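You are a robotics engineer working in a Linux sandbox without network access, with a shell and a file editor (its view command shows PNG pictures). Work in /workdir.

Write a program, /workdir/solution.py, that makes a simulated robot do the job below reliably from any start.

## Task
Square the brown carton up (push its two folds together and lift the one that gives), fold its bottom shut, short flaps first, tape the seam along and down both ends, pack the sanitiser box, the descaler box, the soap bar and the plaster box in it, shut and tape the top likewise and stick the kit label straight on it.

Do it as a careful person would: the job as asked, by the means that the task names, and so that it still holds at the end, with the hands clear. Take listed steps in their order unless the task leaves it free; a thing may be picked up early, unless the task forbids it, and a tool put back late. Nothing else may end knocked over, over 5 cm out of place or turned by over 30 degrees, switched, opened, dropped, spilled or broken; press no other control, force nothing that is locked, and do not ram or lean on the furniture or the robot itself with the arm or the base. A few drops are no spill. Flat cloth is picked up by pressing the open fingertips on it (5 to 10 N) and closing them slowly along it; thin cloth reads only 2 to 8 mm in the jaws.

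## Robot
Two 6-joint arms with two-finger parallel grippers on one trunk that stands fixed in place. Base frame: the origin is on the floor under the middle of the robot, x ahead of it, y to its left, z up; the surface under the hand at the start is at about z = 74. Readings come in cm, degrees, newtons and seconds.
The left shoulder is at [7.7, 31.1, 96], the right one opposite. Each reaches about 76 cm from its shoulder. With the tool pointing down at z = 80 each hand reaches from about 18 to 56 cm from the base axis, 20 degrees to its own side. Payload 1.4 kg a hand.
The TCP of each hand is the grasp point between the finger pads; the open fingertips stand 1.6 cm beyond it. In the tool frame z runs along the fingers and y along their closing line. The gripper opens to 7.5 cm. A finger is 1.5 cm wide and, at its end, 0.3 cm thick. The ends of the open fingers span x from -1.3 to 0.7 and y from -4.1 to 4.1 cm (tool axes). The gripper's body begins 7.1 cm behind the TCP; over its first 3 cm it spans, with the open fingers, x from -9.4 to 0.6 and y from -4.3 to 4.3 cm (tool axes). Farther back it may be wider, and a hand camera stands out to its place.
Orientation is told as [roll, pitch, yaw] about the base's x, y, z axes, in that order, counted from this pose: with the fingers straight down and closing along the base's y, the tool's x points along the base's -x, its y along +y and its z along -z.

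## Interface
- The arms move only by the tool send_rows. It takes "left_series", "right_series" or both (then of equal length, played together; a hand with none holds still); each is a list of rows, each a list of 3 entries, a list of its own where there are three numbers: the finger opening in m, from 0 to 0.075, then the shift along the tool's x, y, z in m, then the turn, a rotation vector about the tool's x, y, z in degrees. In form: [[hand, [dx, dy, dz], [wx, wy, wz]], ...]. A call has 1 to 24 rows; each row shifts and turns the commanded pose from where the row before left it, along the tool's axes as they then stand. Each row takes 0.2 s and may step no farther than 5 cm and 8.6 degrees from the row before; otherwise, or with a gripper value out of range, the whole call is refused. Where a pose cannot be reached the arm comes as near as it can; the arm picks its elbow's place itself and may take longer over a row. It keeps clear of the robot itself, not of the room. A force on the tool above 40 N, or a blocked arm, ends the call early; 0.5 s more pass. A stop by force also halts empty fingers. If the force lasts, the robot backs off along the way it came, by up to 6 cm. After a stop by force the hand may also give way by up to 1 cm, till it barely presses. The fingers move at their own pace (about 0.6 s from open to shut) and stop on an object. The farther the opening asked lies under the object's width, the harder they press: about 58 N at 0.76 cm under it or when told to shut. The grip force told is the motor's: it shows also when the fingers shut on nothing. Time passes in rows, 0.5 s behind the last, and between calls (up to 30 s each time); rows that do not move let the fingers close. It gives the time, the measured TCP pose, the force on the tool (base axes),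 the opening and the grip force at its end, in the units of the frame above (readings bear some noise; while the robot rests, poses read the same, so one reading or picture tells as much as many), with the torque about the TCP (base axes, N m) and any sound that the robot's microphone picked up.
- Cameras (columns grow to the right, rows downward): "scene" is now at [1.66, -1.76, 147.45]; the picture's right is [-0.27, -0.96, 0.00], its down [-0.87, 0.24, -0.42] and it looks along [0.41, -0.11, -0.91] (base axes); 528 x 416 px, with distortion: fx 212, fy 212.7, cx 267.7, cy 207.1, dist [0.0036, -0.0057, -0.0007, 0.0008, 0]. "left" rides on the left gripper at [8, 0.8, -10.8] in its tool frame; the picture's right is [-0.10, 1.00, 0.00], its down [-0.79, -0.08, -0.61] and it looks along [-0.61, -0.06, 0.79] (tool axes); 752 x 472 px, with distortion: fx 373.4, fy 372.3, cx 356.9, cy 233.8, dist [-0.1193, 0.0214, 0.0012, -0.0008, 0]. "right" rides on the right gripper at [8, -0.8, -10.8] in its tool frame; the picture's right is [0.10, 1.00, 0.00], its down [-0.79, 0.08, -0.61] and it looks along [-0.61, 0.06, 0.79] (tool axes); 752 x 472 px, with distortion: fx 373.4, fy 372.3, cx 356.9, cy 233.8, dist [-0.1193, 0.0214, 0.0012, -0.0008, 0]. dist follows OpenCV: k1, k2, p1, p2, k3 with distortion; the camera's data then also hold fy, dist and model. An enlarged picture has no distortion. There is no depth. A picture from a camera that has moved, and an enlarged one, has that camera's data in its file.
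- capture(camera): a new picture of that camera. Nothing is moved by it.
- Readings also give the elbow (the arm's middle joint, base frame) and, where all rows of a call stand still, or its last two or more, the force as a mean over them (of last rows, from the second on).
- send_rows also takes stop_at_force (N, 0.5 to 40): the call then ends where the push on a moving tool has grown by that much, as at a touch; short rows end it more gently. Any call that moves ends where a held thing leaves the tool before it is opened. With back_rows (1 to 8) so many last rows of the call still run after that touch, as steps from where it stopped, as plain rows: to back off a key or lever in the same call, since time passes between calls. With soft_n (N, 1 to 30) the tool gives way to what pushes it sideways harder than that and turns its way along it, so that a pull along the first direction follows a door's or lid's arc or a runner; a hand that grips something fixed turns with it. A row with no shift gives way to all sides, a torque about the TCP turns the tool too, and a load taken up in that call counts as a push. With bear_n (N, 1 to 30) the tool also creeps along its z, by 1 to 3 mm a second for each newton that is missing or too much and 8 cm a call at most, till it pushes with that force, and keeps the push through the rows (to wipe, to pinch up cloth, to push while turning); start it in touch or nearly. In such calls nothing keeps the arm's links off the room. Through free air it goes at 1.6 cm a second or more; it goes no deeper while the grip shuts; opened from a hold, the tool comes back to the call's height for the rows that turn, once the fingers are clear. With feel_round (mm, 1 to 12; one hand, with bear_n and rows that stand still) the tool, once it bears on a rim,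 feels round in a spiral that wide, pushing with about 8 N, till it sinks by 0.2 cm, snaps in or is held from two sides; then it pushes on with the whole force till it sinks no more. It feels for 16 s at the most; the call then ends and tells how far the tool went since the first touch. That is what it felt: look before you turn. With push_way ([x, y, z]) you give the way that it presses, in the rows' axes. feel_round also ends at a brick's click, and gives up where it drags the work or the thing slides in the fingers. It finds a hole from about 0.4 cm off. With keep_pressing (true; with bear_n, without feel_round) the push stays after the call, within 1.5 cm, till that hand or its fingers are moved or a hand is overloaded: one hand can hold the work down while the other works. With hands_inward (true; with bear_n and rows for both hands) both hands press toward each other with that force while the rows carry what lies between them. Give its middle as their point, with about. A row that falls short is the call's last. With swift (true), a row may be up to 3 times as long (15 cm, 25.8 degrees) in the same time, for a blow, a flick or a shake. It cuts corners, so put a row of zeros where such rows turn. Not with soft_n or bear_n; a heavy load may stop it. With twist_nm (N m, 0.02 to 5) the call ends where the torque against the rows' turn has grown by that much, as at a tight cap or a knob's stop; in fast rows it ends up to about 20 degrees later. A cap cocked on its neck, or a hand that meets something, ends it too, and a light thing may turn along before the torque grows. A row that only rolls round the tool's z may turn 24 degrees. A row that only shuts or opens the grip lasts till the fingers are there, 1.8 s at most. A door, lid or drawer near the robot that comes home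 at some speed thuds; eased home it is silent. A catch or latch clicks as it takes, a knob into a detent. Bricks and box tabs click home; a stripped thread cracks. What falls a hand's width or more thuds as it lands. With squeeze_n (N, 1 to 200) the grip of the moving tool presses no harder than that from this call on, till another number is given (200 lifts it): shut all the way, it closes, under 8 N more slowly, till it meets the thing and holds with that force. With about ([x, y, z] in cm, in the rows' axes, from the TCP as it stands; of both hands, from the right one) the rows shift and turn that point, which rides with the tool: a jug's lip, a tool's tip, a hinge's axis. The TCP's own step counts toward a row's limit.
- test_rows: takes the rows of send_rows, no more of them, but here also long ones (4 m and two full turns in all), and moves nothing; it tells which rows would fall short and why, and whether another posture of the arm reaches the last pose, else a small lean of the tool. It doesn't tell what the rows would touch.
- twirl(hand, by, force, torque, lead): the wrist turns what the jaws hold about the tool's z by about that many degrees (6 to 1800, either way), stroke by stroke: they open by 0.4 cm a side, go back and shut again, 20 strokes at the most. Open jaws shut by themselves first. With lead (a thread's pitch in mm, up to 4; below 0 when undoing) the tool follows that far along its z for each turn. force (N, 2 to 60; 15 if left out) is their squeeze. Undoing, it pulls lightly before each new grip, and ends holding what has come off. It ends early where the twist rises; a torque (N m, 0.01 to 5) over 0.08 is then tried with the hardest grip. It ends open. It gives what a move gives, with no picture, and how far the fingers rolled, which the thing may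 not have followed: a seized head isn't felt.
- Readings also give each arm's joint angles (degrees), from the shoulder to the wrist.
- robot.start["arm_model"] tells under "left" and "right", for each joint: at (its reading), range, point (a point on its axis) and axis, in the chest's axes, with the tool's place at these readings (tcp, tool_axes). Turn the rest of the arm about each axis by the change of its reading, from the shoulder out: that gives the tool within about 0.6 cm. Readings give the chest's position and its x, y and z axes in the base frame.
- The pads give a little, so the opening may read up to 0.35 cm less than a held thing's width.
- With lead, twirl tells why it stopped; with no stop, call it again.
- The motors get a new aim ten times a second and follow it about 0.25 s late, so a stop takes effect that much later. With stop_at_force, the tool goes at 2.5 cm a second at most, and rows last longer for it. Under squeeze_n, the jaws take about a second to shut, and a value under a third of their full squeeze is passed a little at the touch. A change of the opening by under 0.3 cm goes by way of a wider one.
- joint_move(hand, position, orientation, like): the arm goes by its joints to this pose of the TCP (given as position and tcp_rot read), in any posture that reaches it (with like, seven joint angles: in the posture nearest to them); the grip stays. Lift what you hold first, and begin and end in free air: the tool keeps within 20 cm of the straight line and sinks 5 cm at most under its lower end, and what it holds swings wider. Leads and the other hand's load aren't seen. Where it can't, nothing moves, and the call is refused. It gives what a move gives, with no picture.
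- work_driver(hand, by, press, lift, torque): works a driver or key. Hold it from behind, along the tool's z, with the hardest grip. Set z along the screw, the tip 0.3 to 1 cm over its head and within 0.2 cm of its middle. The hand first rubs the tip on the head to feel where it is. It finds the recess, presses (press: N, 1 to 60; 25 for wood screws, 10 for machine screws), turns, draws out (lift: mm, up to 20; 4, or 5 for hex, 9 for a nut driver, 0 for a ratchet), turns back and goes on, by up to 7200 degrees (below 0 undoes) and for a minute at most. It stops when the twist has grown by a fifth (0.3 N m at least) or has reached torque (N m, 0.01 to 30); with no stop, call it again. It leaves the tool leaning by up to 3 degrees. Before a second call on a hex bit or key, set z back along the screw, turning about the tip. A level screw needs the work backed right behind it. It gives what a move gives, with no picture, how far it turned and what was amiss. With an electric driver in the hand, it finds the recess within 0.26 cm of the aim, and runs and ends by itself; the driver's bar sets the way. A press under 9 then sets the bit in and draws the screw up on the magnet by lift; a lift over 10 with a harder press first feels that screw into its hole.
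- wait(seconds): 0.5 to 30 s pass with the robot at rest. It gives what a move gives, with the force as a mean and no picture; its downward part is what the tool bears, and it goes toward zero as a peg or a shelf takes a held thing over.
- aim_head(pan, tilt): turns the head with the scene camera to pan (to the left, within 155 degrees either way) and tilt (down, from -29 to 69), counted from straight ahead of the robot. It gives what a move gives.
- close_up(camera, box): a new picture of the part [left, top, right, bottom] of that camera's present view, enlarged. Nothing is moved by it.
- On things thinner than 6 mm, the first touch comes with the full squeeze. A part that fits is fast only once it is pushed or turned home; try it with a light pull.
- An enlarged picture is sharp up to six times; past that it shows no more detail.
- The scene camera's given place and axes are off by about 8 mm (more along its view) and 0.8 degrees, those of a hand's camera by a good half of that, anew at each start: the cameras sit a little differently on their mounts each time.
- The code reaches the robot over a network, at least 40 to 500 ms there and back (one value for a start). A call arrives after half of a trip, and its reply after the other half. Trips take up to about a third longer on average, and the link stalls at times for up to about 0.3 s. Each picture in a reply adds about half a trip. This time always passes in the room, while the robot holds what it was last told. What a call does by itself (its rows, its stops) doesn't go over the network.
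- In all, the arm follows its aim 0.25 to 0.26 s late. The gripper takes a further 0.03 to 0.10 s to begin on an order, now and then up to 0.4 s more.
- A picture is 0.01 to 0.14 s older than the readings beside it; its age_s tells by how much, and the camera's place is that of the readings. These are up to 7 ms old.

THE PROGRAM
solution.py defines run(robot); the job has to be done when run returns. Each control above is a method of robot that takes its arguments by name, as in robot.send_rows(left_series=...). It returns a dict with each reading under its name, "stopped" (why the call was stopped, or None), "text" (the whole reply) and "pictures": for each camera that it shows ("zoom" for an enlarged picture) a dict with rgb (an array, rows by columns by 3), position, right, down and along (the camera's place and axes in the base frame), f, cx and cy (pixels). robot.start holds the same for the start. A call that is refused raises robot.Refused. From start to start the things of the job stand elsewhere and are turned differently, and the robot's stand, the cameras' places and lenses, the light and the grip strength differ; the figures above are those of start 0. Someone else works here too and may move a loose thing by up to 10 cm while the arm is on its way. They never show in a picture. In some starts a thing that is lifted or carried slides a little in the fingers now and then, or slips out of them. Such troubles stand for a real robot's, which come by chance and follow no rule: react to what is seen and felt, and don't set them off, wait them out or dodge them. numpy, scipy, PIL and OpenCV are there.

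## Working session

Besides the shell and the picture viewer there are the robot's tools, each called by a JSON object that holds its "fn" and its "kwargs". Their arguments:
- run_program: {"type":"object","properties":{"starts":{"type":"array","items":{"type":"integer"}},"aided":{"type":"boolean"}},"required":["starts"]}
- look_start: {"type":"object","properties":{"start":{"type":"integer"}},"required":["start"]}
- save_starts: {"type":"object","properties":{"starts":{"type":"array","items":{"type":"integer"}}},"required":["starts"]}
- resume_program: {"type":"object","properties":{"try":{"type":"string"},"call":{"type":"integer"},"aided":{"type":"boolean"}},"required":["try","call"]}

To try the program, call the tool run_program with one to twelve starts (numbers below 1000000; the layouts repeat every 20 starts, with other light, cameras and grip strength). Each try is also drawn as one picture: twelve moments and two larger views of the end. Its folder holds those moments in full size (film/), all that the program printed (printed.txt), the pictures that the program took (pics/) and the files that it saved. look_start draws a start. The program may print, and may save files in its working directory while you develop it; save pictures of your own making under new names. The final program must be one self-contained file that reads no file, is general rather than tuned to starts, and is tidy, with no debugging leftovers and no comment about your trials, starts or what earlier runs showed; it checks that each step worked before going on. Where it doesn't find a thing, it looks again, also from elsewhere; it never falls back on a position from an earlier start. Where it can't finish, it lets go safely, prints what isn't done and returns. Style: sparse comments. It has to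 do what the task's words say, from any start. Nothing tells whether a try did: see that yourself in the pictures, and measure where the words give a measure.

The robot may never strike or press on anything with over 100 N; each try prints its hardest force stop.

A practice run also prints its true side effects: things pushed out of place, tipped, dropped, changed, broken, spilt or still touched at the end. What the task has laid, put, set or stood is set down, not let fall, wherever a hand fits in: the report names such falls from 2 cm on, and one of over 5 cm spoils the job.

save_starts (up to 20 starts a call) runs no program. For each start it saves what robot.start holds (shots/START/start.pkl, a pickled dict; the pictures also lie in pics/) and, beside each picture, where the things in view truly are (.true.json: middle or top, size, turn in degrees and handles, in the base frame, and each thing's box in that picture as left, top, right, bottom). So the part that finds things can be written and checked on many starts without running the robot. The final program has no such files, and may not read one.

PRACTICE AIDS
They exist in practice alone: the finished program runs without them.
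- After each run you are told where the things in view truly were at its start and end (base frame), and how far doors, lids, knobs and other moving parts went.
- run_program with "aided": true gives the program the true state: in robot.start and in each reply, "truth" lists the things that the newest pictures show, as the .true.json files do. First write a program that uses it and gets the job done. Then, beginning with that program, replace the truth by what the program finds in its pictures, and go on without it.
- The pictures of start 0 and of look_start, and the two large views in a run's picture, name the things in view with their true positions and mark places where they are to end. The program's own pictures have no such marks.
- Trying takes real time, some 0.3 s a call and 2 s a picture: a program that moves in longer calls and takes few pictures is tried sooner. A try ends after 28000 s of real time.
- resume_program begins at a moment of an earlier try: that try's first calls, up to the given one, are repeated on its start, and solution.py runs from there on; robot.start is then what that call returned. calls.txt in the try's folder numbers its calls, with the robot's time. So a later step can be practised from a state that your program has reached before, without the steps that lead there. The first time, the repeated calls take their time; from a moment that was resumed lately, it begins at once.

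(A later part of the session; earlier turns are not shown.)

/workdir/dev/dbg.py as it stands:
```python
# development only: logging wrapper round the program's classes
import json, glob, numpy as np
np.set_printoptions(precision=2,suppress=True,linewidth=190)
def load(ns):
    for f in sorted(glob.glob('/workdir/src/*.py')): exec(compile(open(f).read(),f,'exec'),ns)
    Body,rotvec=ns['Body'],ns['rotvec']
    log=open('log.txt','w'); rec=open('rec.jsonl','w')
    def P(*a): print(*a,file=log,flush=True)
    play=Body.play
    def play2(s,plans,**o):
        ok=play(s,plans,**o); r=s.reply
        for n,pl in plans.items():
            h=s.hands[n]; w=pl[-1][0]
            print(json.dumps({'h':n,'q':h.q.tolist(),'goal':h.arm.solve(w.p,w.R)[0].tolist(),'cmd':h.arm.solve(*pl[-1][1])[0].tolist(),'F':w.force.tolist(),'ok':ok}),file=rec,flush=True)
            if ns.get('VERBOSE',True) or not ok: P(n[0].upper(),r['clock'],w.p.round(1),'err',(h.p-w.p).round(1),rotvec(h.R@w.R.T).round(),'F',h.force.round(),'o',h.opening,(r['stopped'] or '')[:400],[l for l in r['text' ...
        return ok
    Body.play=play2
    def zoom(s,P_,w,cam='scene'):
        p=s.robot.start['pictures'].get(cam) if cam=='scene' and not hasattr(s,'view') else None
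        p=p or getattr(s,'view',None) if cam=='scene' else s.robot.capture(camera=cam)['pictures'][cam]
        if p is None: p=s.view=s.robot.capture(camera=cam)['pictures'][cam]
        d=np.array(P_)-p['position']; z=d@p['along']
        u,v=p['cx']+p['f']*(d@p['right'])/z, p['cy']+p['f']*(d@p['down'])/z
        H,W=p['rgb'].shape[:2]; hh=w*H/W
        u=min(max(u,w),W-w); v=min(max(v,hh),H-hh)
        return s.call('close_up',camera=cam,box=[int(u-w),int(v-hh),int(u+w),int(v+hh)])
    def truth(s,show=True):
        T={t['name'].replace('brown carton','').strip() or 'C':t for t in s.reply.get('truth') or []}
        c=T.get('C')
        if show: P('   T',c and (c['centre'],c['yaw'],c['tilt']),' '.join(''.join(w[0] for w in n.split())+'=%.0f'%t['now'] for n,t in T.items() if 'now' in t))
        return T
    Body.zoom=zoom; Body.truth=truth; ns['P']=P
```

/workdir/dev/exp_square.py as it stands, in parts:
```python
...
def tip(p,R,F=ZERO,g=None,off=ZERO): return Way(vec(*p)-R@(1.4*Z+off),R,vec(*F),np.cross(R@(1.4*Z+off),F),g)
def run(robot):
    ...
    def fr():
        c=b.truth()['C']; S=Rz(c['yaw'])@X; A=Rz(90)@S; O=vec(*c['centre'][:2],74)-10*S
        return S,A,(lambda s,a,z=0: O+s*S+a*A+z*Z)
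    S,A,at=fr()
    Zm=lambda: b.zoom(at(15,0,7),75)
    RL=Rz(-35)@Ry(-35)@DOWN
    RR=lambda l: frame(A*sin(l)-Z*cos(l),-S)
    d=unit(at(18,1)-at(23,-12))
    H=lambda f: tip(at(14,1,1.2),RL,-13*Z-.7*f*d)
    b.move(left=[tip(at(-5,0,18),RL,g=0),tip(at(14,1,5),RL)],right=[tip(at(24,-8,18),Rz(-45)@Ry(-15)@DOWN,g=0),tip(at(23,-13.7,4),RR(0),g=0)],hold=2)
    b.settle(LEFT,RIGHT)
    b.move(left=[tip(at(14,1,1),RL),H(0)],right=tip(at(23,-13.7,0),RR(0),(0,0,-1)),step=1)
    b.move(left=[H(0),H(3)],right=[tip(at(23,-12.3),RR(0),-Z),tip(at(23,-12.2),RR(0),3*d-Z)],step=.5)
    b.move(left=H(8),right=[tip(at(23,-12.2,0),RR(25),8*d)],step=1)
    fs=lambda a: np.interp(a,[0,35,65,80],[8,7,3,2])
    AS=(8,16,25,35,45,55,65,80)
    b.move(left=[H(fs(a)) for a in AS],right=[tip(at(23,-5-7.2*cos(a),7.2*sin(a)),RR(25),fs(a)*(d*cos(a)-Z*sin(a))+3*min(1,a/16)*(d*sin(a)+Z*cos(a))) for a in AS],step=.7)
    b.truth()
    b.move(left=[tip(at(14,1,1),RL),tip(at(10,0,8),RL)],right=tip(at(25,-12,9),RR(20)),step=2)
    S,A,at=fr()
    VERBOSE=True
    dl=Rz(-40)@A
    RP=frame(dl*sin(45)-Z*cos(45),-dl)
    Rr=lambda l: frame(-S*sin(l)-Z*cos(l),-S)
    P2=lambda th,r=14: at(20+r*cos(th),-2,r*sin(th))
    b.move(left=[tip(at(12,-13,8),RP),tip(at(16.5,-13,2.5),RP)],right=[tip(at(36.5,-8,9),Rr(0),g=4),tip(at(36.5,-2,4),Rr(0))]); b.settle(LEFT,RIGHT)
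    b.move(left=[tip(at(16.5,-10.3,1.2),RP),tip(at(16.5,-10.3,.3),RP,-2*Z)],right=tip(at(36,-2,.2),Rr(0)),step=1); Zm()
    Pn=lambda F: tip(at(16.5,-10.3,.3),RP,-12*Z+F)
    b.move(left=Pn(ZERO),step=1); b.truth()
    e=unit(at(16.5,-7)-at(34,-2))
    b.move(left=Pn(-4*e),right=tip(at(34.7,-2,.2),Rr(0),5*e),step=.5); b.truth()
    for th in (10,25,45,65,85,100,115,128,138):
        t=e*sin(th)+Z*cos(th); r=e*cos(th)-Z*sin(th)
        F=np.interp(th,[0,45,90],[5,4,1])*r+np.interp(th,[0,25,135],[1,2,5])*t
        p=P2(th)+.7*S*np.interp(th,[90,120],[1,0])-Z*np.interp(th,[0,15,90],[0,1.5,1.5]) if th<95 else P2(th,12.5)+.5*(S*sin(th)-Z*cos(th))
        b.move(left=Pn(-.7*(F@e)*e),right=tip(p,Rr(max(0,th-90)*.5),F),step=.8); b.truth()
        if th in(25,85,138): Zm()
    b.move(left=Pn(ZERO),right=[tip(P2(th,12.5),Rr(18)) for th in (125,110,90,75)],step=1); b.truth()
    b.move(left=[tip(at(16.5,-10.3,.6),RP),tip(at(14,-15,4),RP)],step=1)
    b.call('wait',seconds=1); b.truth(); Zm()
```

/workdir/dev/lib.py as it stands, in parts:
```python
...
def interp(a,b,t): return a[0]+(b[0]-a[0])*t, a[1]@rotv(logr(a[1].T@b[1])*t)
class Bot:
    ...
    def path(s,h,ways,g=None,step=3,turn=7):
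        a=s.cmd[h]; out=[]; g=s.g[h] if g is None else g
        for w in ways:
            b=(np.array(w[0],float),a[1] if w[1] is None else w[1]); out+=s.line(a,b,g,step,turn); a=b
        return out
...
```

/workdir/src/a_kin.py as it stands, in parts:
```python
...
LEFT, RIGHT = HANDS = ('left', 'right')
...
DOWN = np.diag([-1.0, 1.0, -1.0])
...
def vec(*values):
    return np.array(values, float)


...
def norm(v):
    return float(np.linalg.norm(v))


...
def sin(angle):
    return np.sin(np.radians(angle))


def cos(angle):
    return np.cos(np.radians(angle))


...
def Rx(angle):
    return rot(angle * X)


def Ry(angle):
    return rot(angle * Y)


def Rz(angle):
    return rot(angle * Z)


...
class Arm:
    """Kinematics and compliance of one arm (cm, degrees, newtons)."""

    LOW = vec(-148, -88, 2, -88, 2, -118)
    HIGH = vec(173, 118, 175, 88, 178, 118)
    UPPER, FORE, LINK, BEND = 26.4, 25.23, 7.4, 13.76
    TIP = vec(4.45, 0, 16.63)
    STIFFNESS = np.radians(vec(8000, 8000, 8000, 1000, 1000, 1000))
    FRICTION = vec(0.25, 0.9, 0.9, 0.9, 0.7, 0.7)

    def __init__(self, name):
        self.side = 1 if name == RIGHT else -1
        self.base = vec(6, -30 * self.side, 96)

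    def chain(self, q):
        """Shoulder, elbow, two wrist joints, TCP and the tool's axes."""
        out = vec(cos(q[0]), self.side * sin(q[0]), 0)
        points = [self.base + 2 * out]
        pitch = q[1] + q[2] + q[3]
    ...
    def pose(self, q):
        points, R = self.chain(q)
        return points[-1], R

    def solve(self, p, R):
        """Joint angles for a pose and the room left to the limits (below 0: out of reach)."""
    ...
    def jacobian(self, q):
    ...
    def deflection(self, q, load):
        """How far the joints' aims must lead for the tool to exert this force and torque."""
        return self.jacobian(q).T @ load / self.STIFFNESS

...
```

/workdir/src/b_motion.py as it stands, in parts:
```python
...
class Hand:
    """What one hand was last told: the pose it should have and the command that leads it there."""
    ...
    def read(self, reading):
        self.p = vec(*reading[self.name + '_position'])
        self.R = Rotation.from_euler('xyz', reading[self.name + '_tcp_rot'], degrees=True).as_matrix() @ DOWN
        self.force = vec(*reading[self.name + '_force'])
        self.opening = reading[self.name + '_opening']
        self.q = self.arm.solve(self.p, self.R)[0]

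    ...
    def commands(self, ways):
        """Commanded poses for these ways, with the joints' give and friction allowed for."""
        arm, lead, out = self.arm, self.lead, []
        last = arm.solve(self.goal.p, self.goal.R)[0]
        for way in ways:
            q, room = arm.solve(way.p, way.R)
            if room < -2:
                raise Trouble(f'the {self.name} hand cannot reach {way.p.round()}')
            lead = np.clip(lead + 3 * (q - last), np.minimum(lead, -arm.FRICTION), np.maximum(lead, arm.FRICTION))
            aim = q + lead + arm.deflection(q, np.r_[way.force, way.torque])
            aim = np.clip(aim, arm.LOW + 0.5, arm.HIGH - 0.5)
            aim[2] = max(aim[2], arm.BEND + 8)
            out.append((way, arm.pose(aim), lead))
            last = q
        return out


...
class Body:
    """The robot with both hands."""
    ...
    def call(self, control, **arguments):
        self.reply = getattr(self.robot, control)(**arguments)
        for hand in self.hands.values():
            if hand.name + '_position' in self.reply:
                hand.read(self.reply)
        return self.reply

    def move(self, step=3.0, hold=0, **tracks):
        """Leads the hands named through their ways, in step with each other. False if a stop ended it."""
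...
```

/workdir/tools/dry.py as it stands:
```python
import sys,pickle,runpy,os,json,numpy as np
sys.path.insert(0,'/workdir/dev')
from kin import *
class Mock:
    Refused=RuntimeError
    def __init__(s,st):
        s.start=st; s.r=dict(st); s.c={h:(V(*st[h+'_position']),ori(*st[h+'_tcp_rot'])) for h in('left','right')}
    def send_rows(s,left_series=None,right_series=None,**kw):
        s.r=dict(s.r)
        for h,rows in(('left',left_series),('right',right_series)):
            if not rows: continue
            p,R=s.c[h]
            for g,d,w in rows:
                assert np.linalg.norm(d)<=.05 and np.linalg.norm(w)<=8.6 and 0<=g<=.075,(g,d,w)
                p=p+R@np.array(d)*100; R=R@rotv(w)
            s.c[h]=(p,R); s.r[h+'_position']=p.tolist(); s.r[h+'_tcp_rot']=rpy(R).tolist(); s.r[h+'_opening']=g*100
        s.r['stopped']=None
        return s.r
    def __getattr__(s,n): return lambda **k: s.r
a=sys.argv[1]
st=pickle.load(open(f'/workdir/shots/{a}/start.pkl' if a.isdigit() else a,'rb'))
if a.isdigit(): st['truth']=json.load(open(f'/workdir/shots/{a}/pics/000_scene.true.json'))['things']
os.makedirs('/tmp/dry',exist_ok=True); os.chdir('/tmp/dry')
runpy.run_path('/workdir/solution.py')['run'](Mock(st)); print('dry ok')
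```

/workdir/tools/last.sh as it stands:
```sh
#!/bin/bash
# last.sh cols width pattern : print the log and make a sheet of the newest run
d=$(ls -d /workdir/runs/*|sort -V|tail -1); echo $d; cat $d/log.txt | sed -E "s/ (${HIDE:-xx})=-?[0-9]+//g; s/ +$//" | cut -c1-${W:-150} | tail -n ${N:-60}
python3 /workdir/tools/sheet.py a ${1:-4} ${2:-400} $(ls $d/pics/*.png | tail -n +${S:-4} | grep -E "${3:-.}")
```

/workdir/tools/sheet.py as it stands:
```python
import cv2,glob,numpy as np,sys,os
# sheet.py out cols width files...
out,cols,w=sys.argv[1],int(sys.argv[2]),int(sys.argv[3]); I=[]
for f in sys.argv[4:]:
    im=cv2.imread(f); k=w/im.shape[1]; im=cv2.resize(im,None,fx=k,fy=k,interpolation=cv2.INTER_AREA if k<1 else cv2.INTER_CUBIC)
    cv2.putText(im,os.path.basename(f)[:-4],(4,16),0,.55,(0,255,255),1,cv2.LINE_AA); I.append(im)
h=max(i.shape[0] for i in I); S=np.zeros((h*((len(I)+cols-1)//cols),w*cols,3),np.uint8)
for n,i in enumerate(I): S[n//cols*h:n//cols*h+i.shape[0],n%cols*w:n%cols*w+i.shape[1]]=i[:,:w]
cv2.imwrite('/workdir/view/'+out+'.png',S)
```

```bash
cd /workdir
python3 - <<'EOF'
p='/workdir/src/b_motion.py'; s=open(p).read()
s=s.replace("""            aim = q + lead + arm.deflection(q, np.r_[way.force, way.torque])
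""","""            give = lead + arm.deflection(q, np.r_[way.force, way.torque])
            aim = q + give * min(1, arm.MOST_LEAD / (norm(arm.pose(q + give)[0] - way.p) + 1e-6))
""")
open(p,'w').write(s)
p='/workdir/src/a_kin.py'; s=open(p).read()
s=s.replace("""    FRICTION = vec(0.25, 0.9, 0.9, 0.9, 0.7, 0.7)
""","""    FRICTION = vec(0.25, 0.9, 0.9, 0.9, 0.7, 0.7)
    MOST_LEAD = 10.8
""")
open(p,'w').write(s)
p='/workdir/dev/dbg.py'; s=open(p).read()
s=s.replace("import json, glob, numpy as np","import json, glob, pickle, os, numpy as np")
s=s.replace("(r['stopped'] or '')[:400]","(r['stopped'] or '')[:60]")
s=s.replace("    Body.zoom=zoom;","""    states={}
    def mark(s,name,**extra):
        key=(s.reply['clock'],tuple(s.reply['left_position']),tuple(s.reply['right_position']))
        states[key]=({n:(tuple(h.goal),h.command,h.lead,h.grip) for n,h in s.hands.items()},extra)
        pickle.dump(states,open('states.pkl','wb')); P('MARK',name,s.reply['clock'])
    init=Body.__init__
    def init2(s,robot):
        init(s,robot); r=robot.start; s.extra={}
        if r['clock']>0:
            for f in sorted(glob.glob('/workdir/runs/*/states.pkl'),key=os.path.getmtime,reverse=True):
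                for key,(st,extra) in pickle.load(open(f,'rb')).items():
                    if abs(key[0]-r['clock'])<.15 and np.allclose(key[1]+key[2],r['left_position']+r['right_position'],atol=.15):
                        for n,(g,c,l,gr) in st.items():
                            h=s.hands[n]; h.goal,h.command,h.lead,h.grip=ns['Way'](*g),c,l,gr
                        s.extra=extra; P('resumed',f); return
            P('NO STATE FOUND')
    Body.__init__=init2; Body.mark=mark
    ns['tip']=ns.get('tip') or (lambda p,R,F=np.zeros(3),g=None,off=np.zeros(3): ns['Way'](np.array(p,float)-R@(1.4*ns['Z']+off),R,np.array(F,float),np.cross(R@(1.4*ns['Z']+off),F),g))
    Body.zoom=zoom;""")
open(p,'w').write(s)
s=open('/workdir/dev/exp_square.py').read()
s=s.replace("-13*Z-.7*f*d","-11*Z-.6*f*d").replace("    b.call('wait',seconds=1); b.truth(); Zm()","    b.call('wait',seconds=1); b.truth(); b.mark('square'); Zm()")
s=s.replace("    VERBOSE=True\n","").replace("    Pn=lambda F","    VERBOSE=True\n    Pn=lambda F").replace("b.move(left=Pn(-.7*(F@e)*e),right=tip(p,Rr(max(0,th-90)*.5),F),step=.8); b.truth()","b.move(right=tip(p,Rr(max(0,th-90)*.5),F),step=.8); b.truth()")
open('/workdir/solution.py','w').write(s)
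EOF
cat >> tools/last.sh <<'EOF'
grep MARK $d/log.txt | while read a n t; do echo "$n call $(awk -v t=$t '$2<=t+0.06 && $4!="close_up" && $4!="capture"{n=$1}END{print n}' $d/calls.txt)"; done
EOF
python3 tools/dry.py 2 2>&1 | tail -1
```

```text
dry ok
```

{"fn": "run_program", "kwargs": {"starts": [2], "aided": true}}

```text
start 2: the program ran to its end; ended at 55 s after 31 calls; force stops 0; side effects: none; picture: runs/035_start2/film.png
truly, at the start (base frame, cm): brown carton middle [46.9, -7.4, 74.2], turned -81.0 degrees; sanitiser box middle [36.3, 16.4, 76.6], turned 75.0 degrees; brown carton inside top [42.5, -8.2, 81.3], turned -81.0 degrees; descaler box middle [38.9, 28.1, 76.3], turned 80.0 degrees; soap bar middle [44.5, 14.5, 76.1], turned 75.0 degrees; plaster box middle [47.1, 26.3, 76.2], turned 80.0 degrees; kit label middle [57.5, 16.2, 81.5], turned -77.0 degrees; brown carton left bottom flap middle [38.2, -5.8, 74.8], turned to 0.0 degrees (shut 90.0, open 0.0); brown carton front bottom flap middle [38.4, -8.9, 74.2], turned to 0.0 degrees (shut 90.0, open 0.0); brown carton left wall middle [46.4, -4.5, 74.8], turned to 2.0 degrees (shut 90.0, open 0.0); brown carton back bottom flap middle [40.7, -22.7, 75.1], turned to 0.0 degrees (shut 90.0, open 0.0); brown carton back wall middle [49.2, -21.2, 75.1], turned to 178.0 degrees (shut 90.0, open 0.0); brown carton left top flap middle [54.5, -3.1, 74.8], turned to 0.0 degrees (shut 90.0, open 0.0); stores board middle [41.7, 21.3, 74.4], turned 77.0 degrees; brown carton front top flap middle [55.4, -6.0, 74.2], turned to 0.0 degrees (shut 90.0, open 0.0); brown carton back top flap middle [57.7, -19.8, 75.1], turned to 0.0 degrees (shut 90.0, open 0.0)
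truly, at the end (base frame, cm): brown carton middle [48.4, -4.2, 74.2], turned -81.0 degrees; sanitiser box middle [36.3, 16.4, 76.6], turned 75.0 degrees; brown carton inside top [44.0, -4.9, 81.3], turned -81.0 degrees; descaler box middle [38.9, 28.1, 76.3], turned 80.0 degrees; soap bar middle [44.5, 14.5, 76.1], turned 75.0 degrees; plaster box middle [47.1, 26.3, 76.2], turned 80.0 degrees; kit label middle [57.5, 16.2, 81.5], turned -77.0 degrees; brown carton back bottom flap middle [42.3, -19.4, 76.0], turned to -14.7 degrees (shut 90.0, open 0.0); brown carton front bottom flap middle [39.9, -5.6, 74.2], turned to 0.0 degrees (shut 90.0, open 0.0); brown carton back wall middle [50.7, -18.0, 75.1], turned to 178.0 degrees (shut 90.0, open 0.0); brown carton left bottom flap middle [39.8, -2.5, 74.8], turned to 0.0 degrees (shut 90.0, open 0.0); brown carton right bottom flap middle [43.1, -22.3, 74.4], turned to -0.0 degrees (shut 90.0, open 0.0); brown carton back top flap middle [59.2, -16.5, 75.1], turned to -0.4 degrees (shut 90.0, open 0.0); brown carton left wall middle [47.9, -1.2, 74.8], turned to 2.0 degrees (shut 90.0, open 0.0); brown carton front top flap middle [57.0, -2.7, 74.2], turned to 1.1 degrees (shut 90.0, open 0.0); red tape gun middle [47.4, -44.6, 76.9], turned 7.0 degrees
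truly, parts that move: brown carton left bottom flap turns from 90 (shut) to 0 (open) degrees: 0 at the start, 0 to 0 on the way, 0 at the end; brown carton front bottom flap turns from 90 (shut) to 0 (open) degrees: 0 at the start, 0 to 0 on the way, 0 at the end; brown carton left wall turns from 90 (shut) to 0 (open) degrees: 2 at the start, 2 to 2 on the way, 2 at the end; brown carton back bottom flap turns from 90 (shut) to 0 (open) degrees: 0 at the start, -19.1 to 0.2 on the way, -14.7 at the end; brown carton back wall turns from 90 (shut) to 0 (open) degrees: 178 at the start, 178 to 178 on the way, 178 at the end; brown carton left top flap turns from 90 (shut) to 0 (open) degrees: 0 at the start, -0.7 to 0 on the way, -0.7 at the end; brown carton front top flap turns from 90 (shut) to 0 (open) degrees: 0 at the start, 0 to 1.1 on the way, 1.1 at the end; brown carton back top flap turns from 90 (shut) to 0 (open) degrees: 0 at the start, -0.4 to 0 on the way, -0.4 at the end
```

```bash
cd /workdir; HIDE='ltf|ftf|btf|bw|lbf|rtf|rbf' tools/last.sh 3 450 zoom
```

```text
/workdir/runs/035_start2
   T ([46.9, -7.4, 74.2], -81.0, 0) fbf=0 lw=2 bbf=0
L 19.1 [ 47.9 -10.7  76.3] err [ 0.7 -0.1  0.7] [-0. -2.  1.] F [ 0. -0. -0.] o 0.0 stopped in row 17 (left hand): the arm was blocked (hand on
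R 19.1 [ 42.2 -21.3  82.4] err [-2.7 -0.8 -1.8] [-2.  6. -0.] F [0. 0. 1.] o 0.0 stopped in row 17 (left hand): the arm was blocked (hand on
   T ([47.9, -7.6, 74.2], -76.0, 0) bbf=-19 lw=2 fbf=0
   T ([47.0, -7.2, 74.2], -75.0, 0) lw=2 bbf=-19 fbf=0
L 29.2 [ 37.8 -15.7  75.3] err [-1.  -0.3  0.1] [ 0.  1. -2.] F [-5.  3. 18.] o 0.0
   T ([48.1, -6.8, 74.2], -75.0, 0) fbf=0 bbf=-14 lw=2
L 30.8 [ 37.8 -15.7  75.3] err [-0.9 -0.4  0.1] [-0.  1. -2.] F [-6.  9. 18.] o 0.0
R 30.8 [ 51.5 -31.6  75.6] err [-0.7  1.2 -0.1] [2. 2. 1.] F [ 4. -3.  1.] o 4.01
   T ([48.3, -5.7, 74.2], -78.0, 0) bbf=-14 fbf=0 lw=2
R 31.7 [ 51.4 -31.4  76.8] err [-2.1  1.9 -0.6] [3. 5. 1.] F [ 2. -0. -2.] o 4.01
   T ([48.4, -4.5, 74.2], -80.0, 0) bbf=-15 fbf=0 lw=2
R 33.1 [ 51.1 -30.3  79.8] err [-2.2  2.  -0.6] [3. 5. 1.] F [ 1. -0. -1.] o 4.01
   T ([48.4, -4.2, 74.2], -81.0, 0) bbf=-15 fbf=0 lw=2
R 35.2 [ 50.4 -27.6  83.8] err [-2.   1.9 -0.5] [3. 5. 1.] F [ 2. -1. -0.] o 4.01
   T ([48.4, -4.2, 74.2], -81.0, 0) bbf=-15 fbf=0 lw=2
R 37.2 [ 49.4 -23.8  86.6] err [-1.9  1.5 -0.5] [2. 5. 1.] F [ 3. -0.  0.] o 4.01
   T ([48.4, -4.2, 74.2], -81.0, 0) bbf=-15 fbf=0 lw=2
R 39.2 [ 48.2 -19.2  87.8] err [-1.6  1.4 -0.5] [2. 4. 1.] F [ 2. -0. -0.] o 4.01
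   T ([48.4, -4.2, 74.2], -81.0, 0) bbf=-15 fbf=0 lw=2
R 40.9 [ 47.3 -15.9  87.8] err [-1.3  1.5 -0.4] [3. 3. 2.] F [4. 0. 0.] o 4.01
   T ([48.4, -4.2, 74.2], -81.0, 0) bbf=-15 fbf=0 lw=2
R 42.4 [ 46.5 -13.   86.9] err [-1.2  1.1 -0.1] [1. 2. 1.] F [0. 0. 1.] o 4.01
   T ([48.4, -4.2, 74.2], -81.0, 0) bbf=-15 fbf=0 lw=2
R 44.0 [ 45.9 -10.8  85.5] err [-1.   0.6 -0.6] [-0.  2.  1.] F [ 0. -1.  2.] o 4.01
   T ([48.4, -4.2, 74.2], -81.0, 0) bbf=-15 fbf=0 lw=2
R 45.4 [45.5 -9.3 84. ] err [-1.   0.3 -1. ] [-1.  2.  1.] F [0. 0. 2.] o 4.01
   T ([48.4, -4.2, 74.2], -81.0, 0) bbf=-15 fbf=0 lw=2
L 49.5 [ 37.8 -15.7  75.3] err [-1.  -0.3  0.1] [ 0.  1. -2.] F [-5.  4. 20.] o 0.0
R 49.5 [ 48.6 -20.9  87.4] err [0.3 0.1 0.7] [ 1. -1.  0.] F [-3.  1.  0.] o 4.01
   T ([48.4, -4.2, 74.2], -81.0, 0) bbf=-15 fbf=0 lw=2
L 52.9 [ 32.6 -14.5  79. ] err [-0.8  0.5 -0.9] [ 1.  2. -1.] F [ 1. -2. -1.] o 0.0
   T ([48.4, -4.2, 74.2], -81.0, 0) bbf=-15 fbf=0 lw=2
MARK square 54.5
square call 30
```

View /workdir/view/a.png

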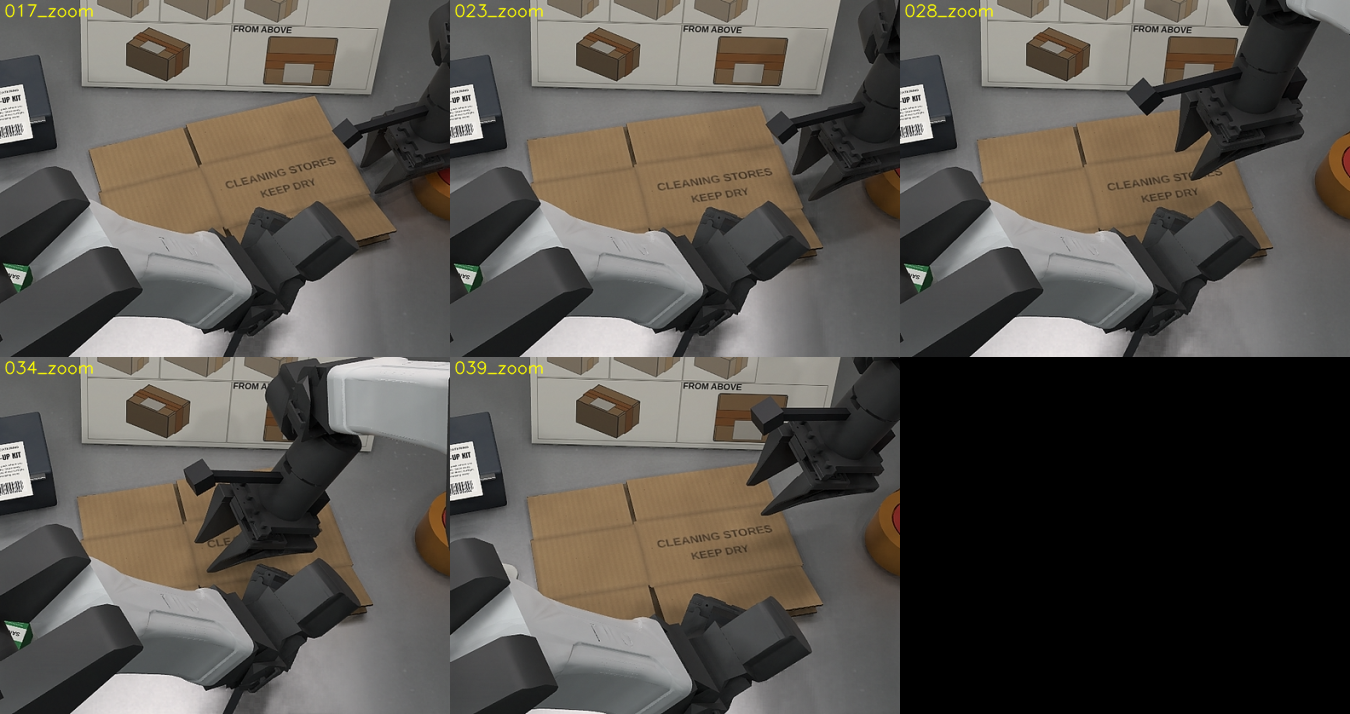

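```bash
cd /workdir; cat > solution.py <<'EOF'
import sys,os,json
sys.path.insert(0,'/workdir/dev')
import dbg; dbg.load(globals())
def run(robot):
    global VERBOSE
    VERBOSE=False
    b=Body(robot); rng=np.random.default_rng(1); out=[]
    for i in range(14):
        while True:
            ws={}
            for n,h in b.hands.items():
                az=rng.uniform(-35,25)*-h.arm.side; r=rng.uniform(28,64); u=vec(cos(az),sin(az),0)
                az=(rng.uniform(-10,25) if n==RIGHT else rng.uniform(-10,25))*-h.arm.side; u=vec(cos(az),sin(az),0)
                p=h.arm.base+r*u*vec(.85,1,0); p[2]=rng.uniform(92,100); l=np.interp(r,[28,64],[5,65])+rng.uniform(-10,10)
                ws[n]=Way(p,Rz(az)@Ry(-l)@Rx(rng.uniform(-30,30))@Rz(rng.uniform(-50,50))@DOWN)
            if all(b.hands[n].arm.solve(w.p,w.R)[1]>6 for n,w in ws.items()) and max(w.p[0] for w in ws.values())<56: break
        try: b.move(step=4,**ws)
        except Trouble: continue
        for k in range(4):
            d=rng.choice([-1,1],6)*(2.5 if k<3 else .7); q0={n:h.q for n,h in b.hands.items()}
            b.move(step=1.5,**{n:Way(*h.arm.pose(h.arm.solve(h.goal.p,h.goal.R)[0]+d)) for n,h in b.hands.items()})
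            for n,h in b.hands.items(): out.append([n,h.q.tolist(),h.arm.solve(*h.command)[0].tolist(),h.lead.tolist(),(h.q-q0[n]).tolist(),d.tolist(),h.force.tolist()])
    json.dump(out,open('fit.json','w'))
EOF
cat > tools/fit.py <<'EOF'
import json,glob,sys,numpy as np
np.set_printoptions(precision=2,suppress=True,linewidth=170)
exec(open('/workdir/src/a_kin.py').read())
for f in sorted(glob.glob('/workdir/runs/*/fit.json'))[-3:]:
  D=json.load(open(f))
  for n in HANDS:
    R=[r for r in D if r[0]==n and abs(r[5][0])>2]; a=Arm(n); print(f.split('/')[3],n,len(R))
    q=np.array([r[1] for r in R]); e=np.array([r[2] for r in R])-q; s=np.sign([r[5] for r in R])
    G=np.array([a.jacobian(x).T@vec(0,0,1,0,0,0) for x in q])
    for j in range(6):
        g=G[:,j]; M=np.c_[s[:,j],np.ones(len(g)),g/30,s[:,j]*np.abs(g)/30] if 0<j<5 else np.c_[s[:,j],np.ones(len(g))]
        c=np.linalg.lstsq(M,e[:,j],rcond=None)[0]; print('  j',j+1,c,'res %.2f'%np.std(e[:,j]-M@c),'g range',g.min().round(),g.max().round())
EOF
python3 tools/dry.py 2 2>&1 | tail -1
```

```text
dry ok
```

{"fn": "run_program", "kwargs": {"starts": [2,5], "aided": true}}

```text
start 2: the program ran to its end; ended at 97 s after 70 calls; force stops 0; side effects: none; picture: runs/036_start2/film.png
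truly, at the start (base frame, cm): brown carton middle [46.9, -7.4, 74.2], turned -81.0 degrees; sanitiser box middle [36.3, 16.4, 76.6], turned 75.0 degrees; brown carton inside top [42.5, -8.2, 81.3], turned -81.0 degrees; descaler box middle [38.9, 28.1, 76.3], turned 80.0 degrees; soap bar middle [44.5, 14.5, 76.1], turned 75.0 degrees; plaster box middle [47.1, 26.3, 76.2], turned 80.0 degrees; kit label middle [57.5, 16.2, 81.5], turned -77.0 degrees; brown carton left bottom flap middle [38.2, -5.8, 74.8], turned to 0.0 degrees (shut 90.0, open 0.0); brown carton front bottom flap middle [38.4, -8.9, 74.2], turned to 0.0 degrees (shut 90.0, open 0.0); brown carton left wall middle [46.4, -4.5, 74.8], turned to 2.0 degrees (shut 90.0, open 0.0); brown carton back bottom flap middle [40.7, -22.7, 75.1], turned to 0.0 degrees (shut 90.0, open 0.0); brown carton back wall middle [49.2, -21.2, 75.1], turned to 178.0 degrees (shut 90.0, open 0.0); brown carton left top flap middle [54.5, -3.1, 74.8], turned to 0.0 degrees (shut 90.0, open 0.0); stores board middle [41.7, 21.3, 74.4], turned 77.0 degrees; brown carton front top flap middle [55.4, -6.0, 74.2], turned to 0.0 degrees (shut 90.0, open 0.0); brown carton back top flap middle [57.7, -19.8, 75.1], turned to 0.0 degrees (shut 90.0, open 0.0)
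truly, at the end (base frame, cm): brown carton middle [46.9, -7.4, 74.2], turned -81.0 degrees; sanitiser box middle [36.3, 16.4, 76.6], turned 75.0 degrees; brown carton inside top [42.5, -8.2, 81.3], turned -81.0 degrees; descaler box middle [38.9, 28.1, 76.3], turned 80.0 degrees; soap bar middle [44.5, 14.5, 76.1], turned 75.0 degrees; plaster box middle [47.1, 26.3, 76.2], turned 80.0 degrees; kit label middle [57.5, 16.2, 81.5], turned -77.0 degrees; brown carton back wall middle [49.2, -21.2, 75.1], turned to 178.0 degrees (shut 90.0, open 0.0); brown carton back bottom flap middle [40.7, -22.7, 75.1], turned to 0.0 degrees (shut 90.0, open 0.0); red tape gun middle [47.4, -44.4, 76.9], turned 8.0 degrees; brown carton back top flap middle [57.7, -19.8, 75.1], turned to 0.0 degrees (shut 90.0, open 0.0); stores board middle [41.7, 21.3, 74.4], turned 77.0 degrees; brown carton front bottom flap middle [38.4, -8.9, 74.2], turned to 0.0 degrees (shut 90.0, open 0.0); brown carton front top flap middle [55.4, -6.0, 74.2], turned to 0.0 degrees (shut 90.0, open 0.0); brown carton left wall middle [46.4, -4.5, 74.8], turned to 2.0 degrees (shut 90.0, open 0.0); carton leaflet middle [77.4, -14.3, 87.3], turned -92.0 degrees
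truly, parts that move: brown carton left bottom flap turns from 90 (shut) to 0 (open) degrees: 0 at the start, 0 to 0 on the way, 0 at the end; brown carton front bottom flap turns from 90 (shut) to 0 (open) degrees: 0 at the start, 0 to 0 on the way, 0 at the end; brown carton left wall turns from 90 (shut) to 0 (open) degrees: 2 at the start, 2 to 2 on the way, 2 at the end; brown carton back bottom flap turns from 90 (shut) to 0 (open) degrees: 0 at the start, 0 to 0 on the way, 0 at the end; brown carton back wall turns from 90 (shut) to 0 (open) degrees: 178 at the start, 178 to 178 on the way, 178 at the end; brown carton left top flap turns from 90 (shut) to 0 (open) degrees: 0 at the start, 0 to 0 on the way, 0 at the end; brown carton front top flap turns from 90 (shut) to 0 (open) degrees: 0 at the start, 0 to 0 on the way, 0 at the end; brown carton back top flap turns from 90 (shut) to 0 (open) degrees: 0 at the start, 0 to 0 on the way, 0 at the end

start 5: the program ran to its end; ended at 96 s after 70 calls; force stops 0; side effects: none; picture: runs/036_start5/film.png
truly, at the start (base frame, cm): brown carton middle [31.7, -20.2, 74.2], turned -91.0 degrees; sanitiser box middle [35.6, 24.3, 76.6], turned -90.0 degrees; brown carton inside top [27.3, -20.1, 81.3], turned -91.0 degrees; descaler box middle [36.1, 12.3, 76.3], turned -85.0 degrees; soap bar middle [27.2, 23.9, 76.1], turned -90.0 degrees; plaster box middle [27.7, 11.9, 76.2], turned -85.0 degrees; kit label middle [50.1, 8.5, 81.5], turned -104.0 degrees; brown carton left wall middle [31.8, -17.2, 74.8], turned to 2.0 degrees (shut 90.0, open 0.0); brown carton left top flap middle [40.1, -17.4, 74.8], turned to 0.0 degrees (shut 90.0, open 0.0); brown carton front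 top flap middle [40.4, -20.4, 74.2], turned to 0.0 degrees (shut 90.0, open 0.0); brown carton left bottom flap middle [23.6, -17.0, 74.8], turned to 0.0 degrees (shut 90.0, open 0.0); brown carton front bottom flap middle [23.1, -20.0, 74.2], turned to 0.0 degrees (shut 90.0, open 0.0); brown carton back wall middle [31.4, -34.2, 75.1], turned to 178.0 degrees (shut 90.0, open 0.0); brown carton back top flap middle [40.0, -34.4, 75.1], turned to 0.0 degrees (shut 90.0, open 0.0); brown carton back bottom flap middle [22.8, -34.0, 75.1], turned to 0.0 degrees (shut 90.0, open 0.0); stores board middle [31.7, 18.1, 74.4], turned -87.0 degrees
truly, at the end (base frame, cm): brown carton middle [31.7, -20.2, 74.2], turned -91.0 degrees; sanitiser box middle [35.6, 24.3, 76.6], turned -90.0 degrees; brown carton inside top [27.3, -20.1, 81.3], turned -91.0 degrees; descaler box middle [36.1, 12.3, 76.3], turned -85.0 degrees; soap bar middle [27.2, 23.9, 76.1], turned -90.0 degrees; plaster box middle [27.7, 11.9, 76.2], turned -85.0 degrees; kit label middle [50.1, 8.5, 81.5], turned -104.0 degrees; carton leaflet middle [65.9, -24.1, 87.3], turned -101.0 degrees; brown carton back top flap middle [40.0, -34.4, 75.1], turned to 0.0 degrees (shut 90.0, open 0.0); brown carton front top flap middle [40.4, -20.4, 74.2], turned to 0.0 degrees (shut 90.0, open 0.0); brown carton left top flap middle [40.1, -17.4, 74.8], turned to 0.0 degrees (shut 90.0, open 0.0); brown carton back wall middle [31.4, -34.2, 75.1], turned to 178.0 degrees (shut 90.0, open 0.0); stores board middle [31.7, 18.1, 74.4], turned -87.0 degrees; folded teal t-shirt middle [53.4, 62.8, 76.9], turned -89.0 degrees; brown carton left wall middle [31.8, -17.2, 74.8], turned to 2.0 degrees (shut 90.0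, open 0.0); folded teal t-shirt middle [54.1, 63.1, 74.9], turned -91.0 degrees
truly, parts that move: brown carton left wall turns from 90 (shut) to 0 (open) degrees: 2 at the start, 2 to 2 on the way, 2 at the end; brown carton left top flap turns from 90 (shut) to 0 (open) degrees: 0 at the start, 0 to 0 on the way, 0 at the end; brown carton front top flap turns from 90 (shut) to 0 (open) degrees: 0 at the start, 0 to 0 on the way, 0 at the end; brown carton left bottom flap turns from 90 (shut) to 0 (open) degrees: 0 at the start, 0 to 0 on the way, 0 at the end; brown carton front bottom flap turns from 90 (shut) to 0 (open) degrees: 0 at the start, 0 to 0 on the way, 0 at the end; brown carton back wall turns from 90 (shut) to 0 (open) degrees: 178 at the start, 178 to 178 on the way, 178 at the end; brown carton back top flap turns from 90 (shut) to 0 (open) degrees: 0 at the start, 0 to 0 on the way, 0 at the end; brown carton back bottom flap turns from 90 (shut) to 0 (open) degrees: 0 at the start, 0 to 0 on the way, 0 at the end
```

```bash
cd /workdir; python3 tools/fit.py
```

```text
036_start2 left 42
  j 1 [ 0.32 -0.13] res 0.14 g range 0.0 0.0
  j 2 [ 0.46 -0.19 -0.06  0.41] res 0.15 g range -50.0 -21.0
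  j 3 [0.43 0.03 0.23 0.4 ] res 0.26 g range -44.0 -18.0
  j 4 [ 0.76  0.09 -0.    0.79] res 0.27 g range -21.0 7.0
  j 5 [ 0.68 -0.06  0.12  0.77] res 0.17 g range -9.0 3.0
  j 6 [ 0.78 -0.08] res 0.12 g range -1.0 3.0
036_start2 right 42
  j 1 [0.24 0.19] res 0.12 g range 0.0 0.0
  j 2 [0.42 0.25 0.17 0.42] res 0.17 g range -49.0 -20.0
  j 3 [ 0.62 -0.31 -0.05  0.18] res 0.21 g range -42.0 -15.0
  j 4 [ 0.85 -0.02 -0.27  0.49] res 0.22 g range -17.0 9.0
  j 5 [0.77 0.15 0.74 1.23] res 0.15 g range -6.0 6.0
  j 6 [0.85 0.12] res 0.17 g range -2.0 2.0
036_start5 left 42
  j 1 [ 0.25 -0.07] res 0.11 g range 0.0 0.0
  j 2 [ 0.58 -0.01  0.1   0.43] res 0.18 g range -50.0 -21.0
  j 3 [ 0.66 -0.24 -0.    0.18] res 0.24 g range -44.0 -18.0
  j 4 [0.54 0.07 0.06 0.98] res 0.22 g range -21.0 7.0
  j 5 [ 0.84 -0.02  0.46  0.73] res 0.15 g range -9.0 3.0
  j 6 [ 0.64 -0.06] res 0.13 g range -1.0 3.0
036_start5 right 42
  j 1 [0.31 0.03] res 0.11 g range 0.0 0.0
  j 2 [ 0.47 -0.    0.01  0.45] res 0.19 g range -49.0 -20.0
  j 3 [ 0.89 -0.03  0.16  0.03] res 0.26 g range -42.0 -15.0
  j 4 [ 0.93 -0.17 -0.38  0.23] res 0.20 g range -17.0 9.0
  j 5 [ 0.73 -0.02  0.72  0.64] res 0.14 g range -6.0 6.0
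  j 6 [0.78 0.06] res 0.15 g range -2.0 2.0
```

```bash
cd /workdir; ls; ls src dev tools
```

```text
dev
pics
runs
shots
solution.py
src
start0
tools
view
dev:
__pycache__
dbg.py
exp_square.py
kin.py
lib.py

src:
a_kin.py
b_motion.py

tools:
bp.py
dry.py
fit.py
last.sh
mont.py
plan.py
rec.py
sheet.py
```

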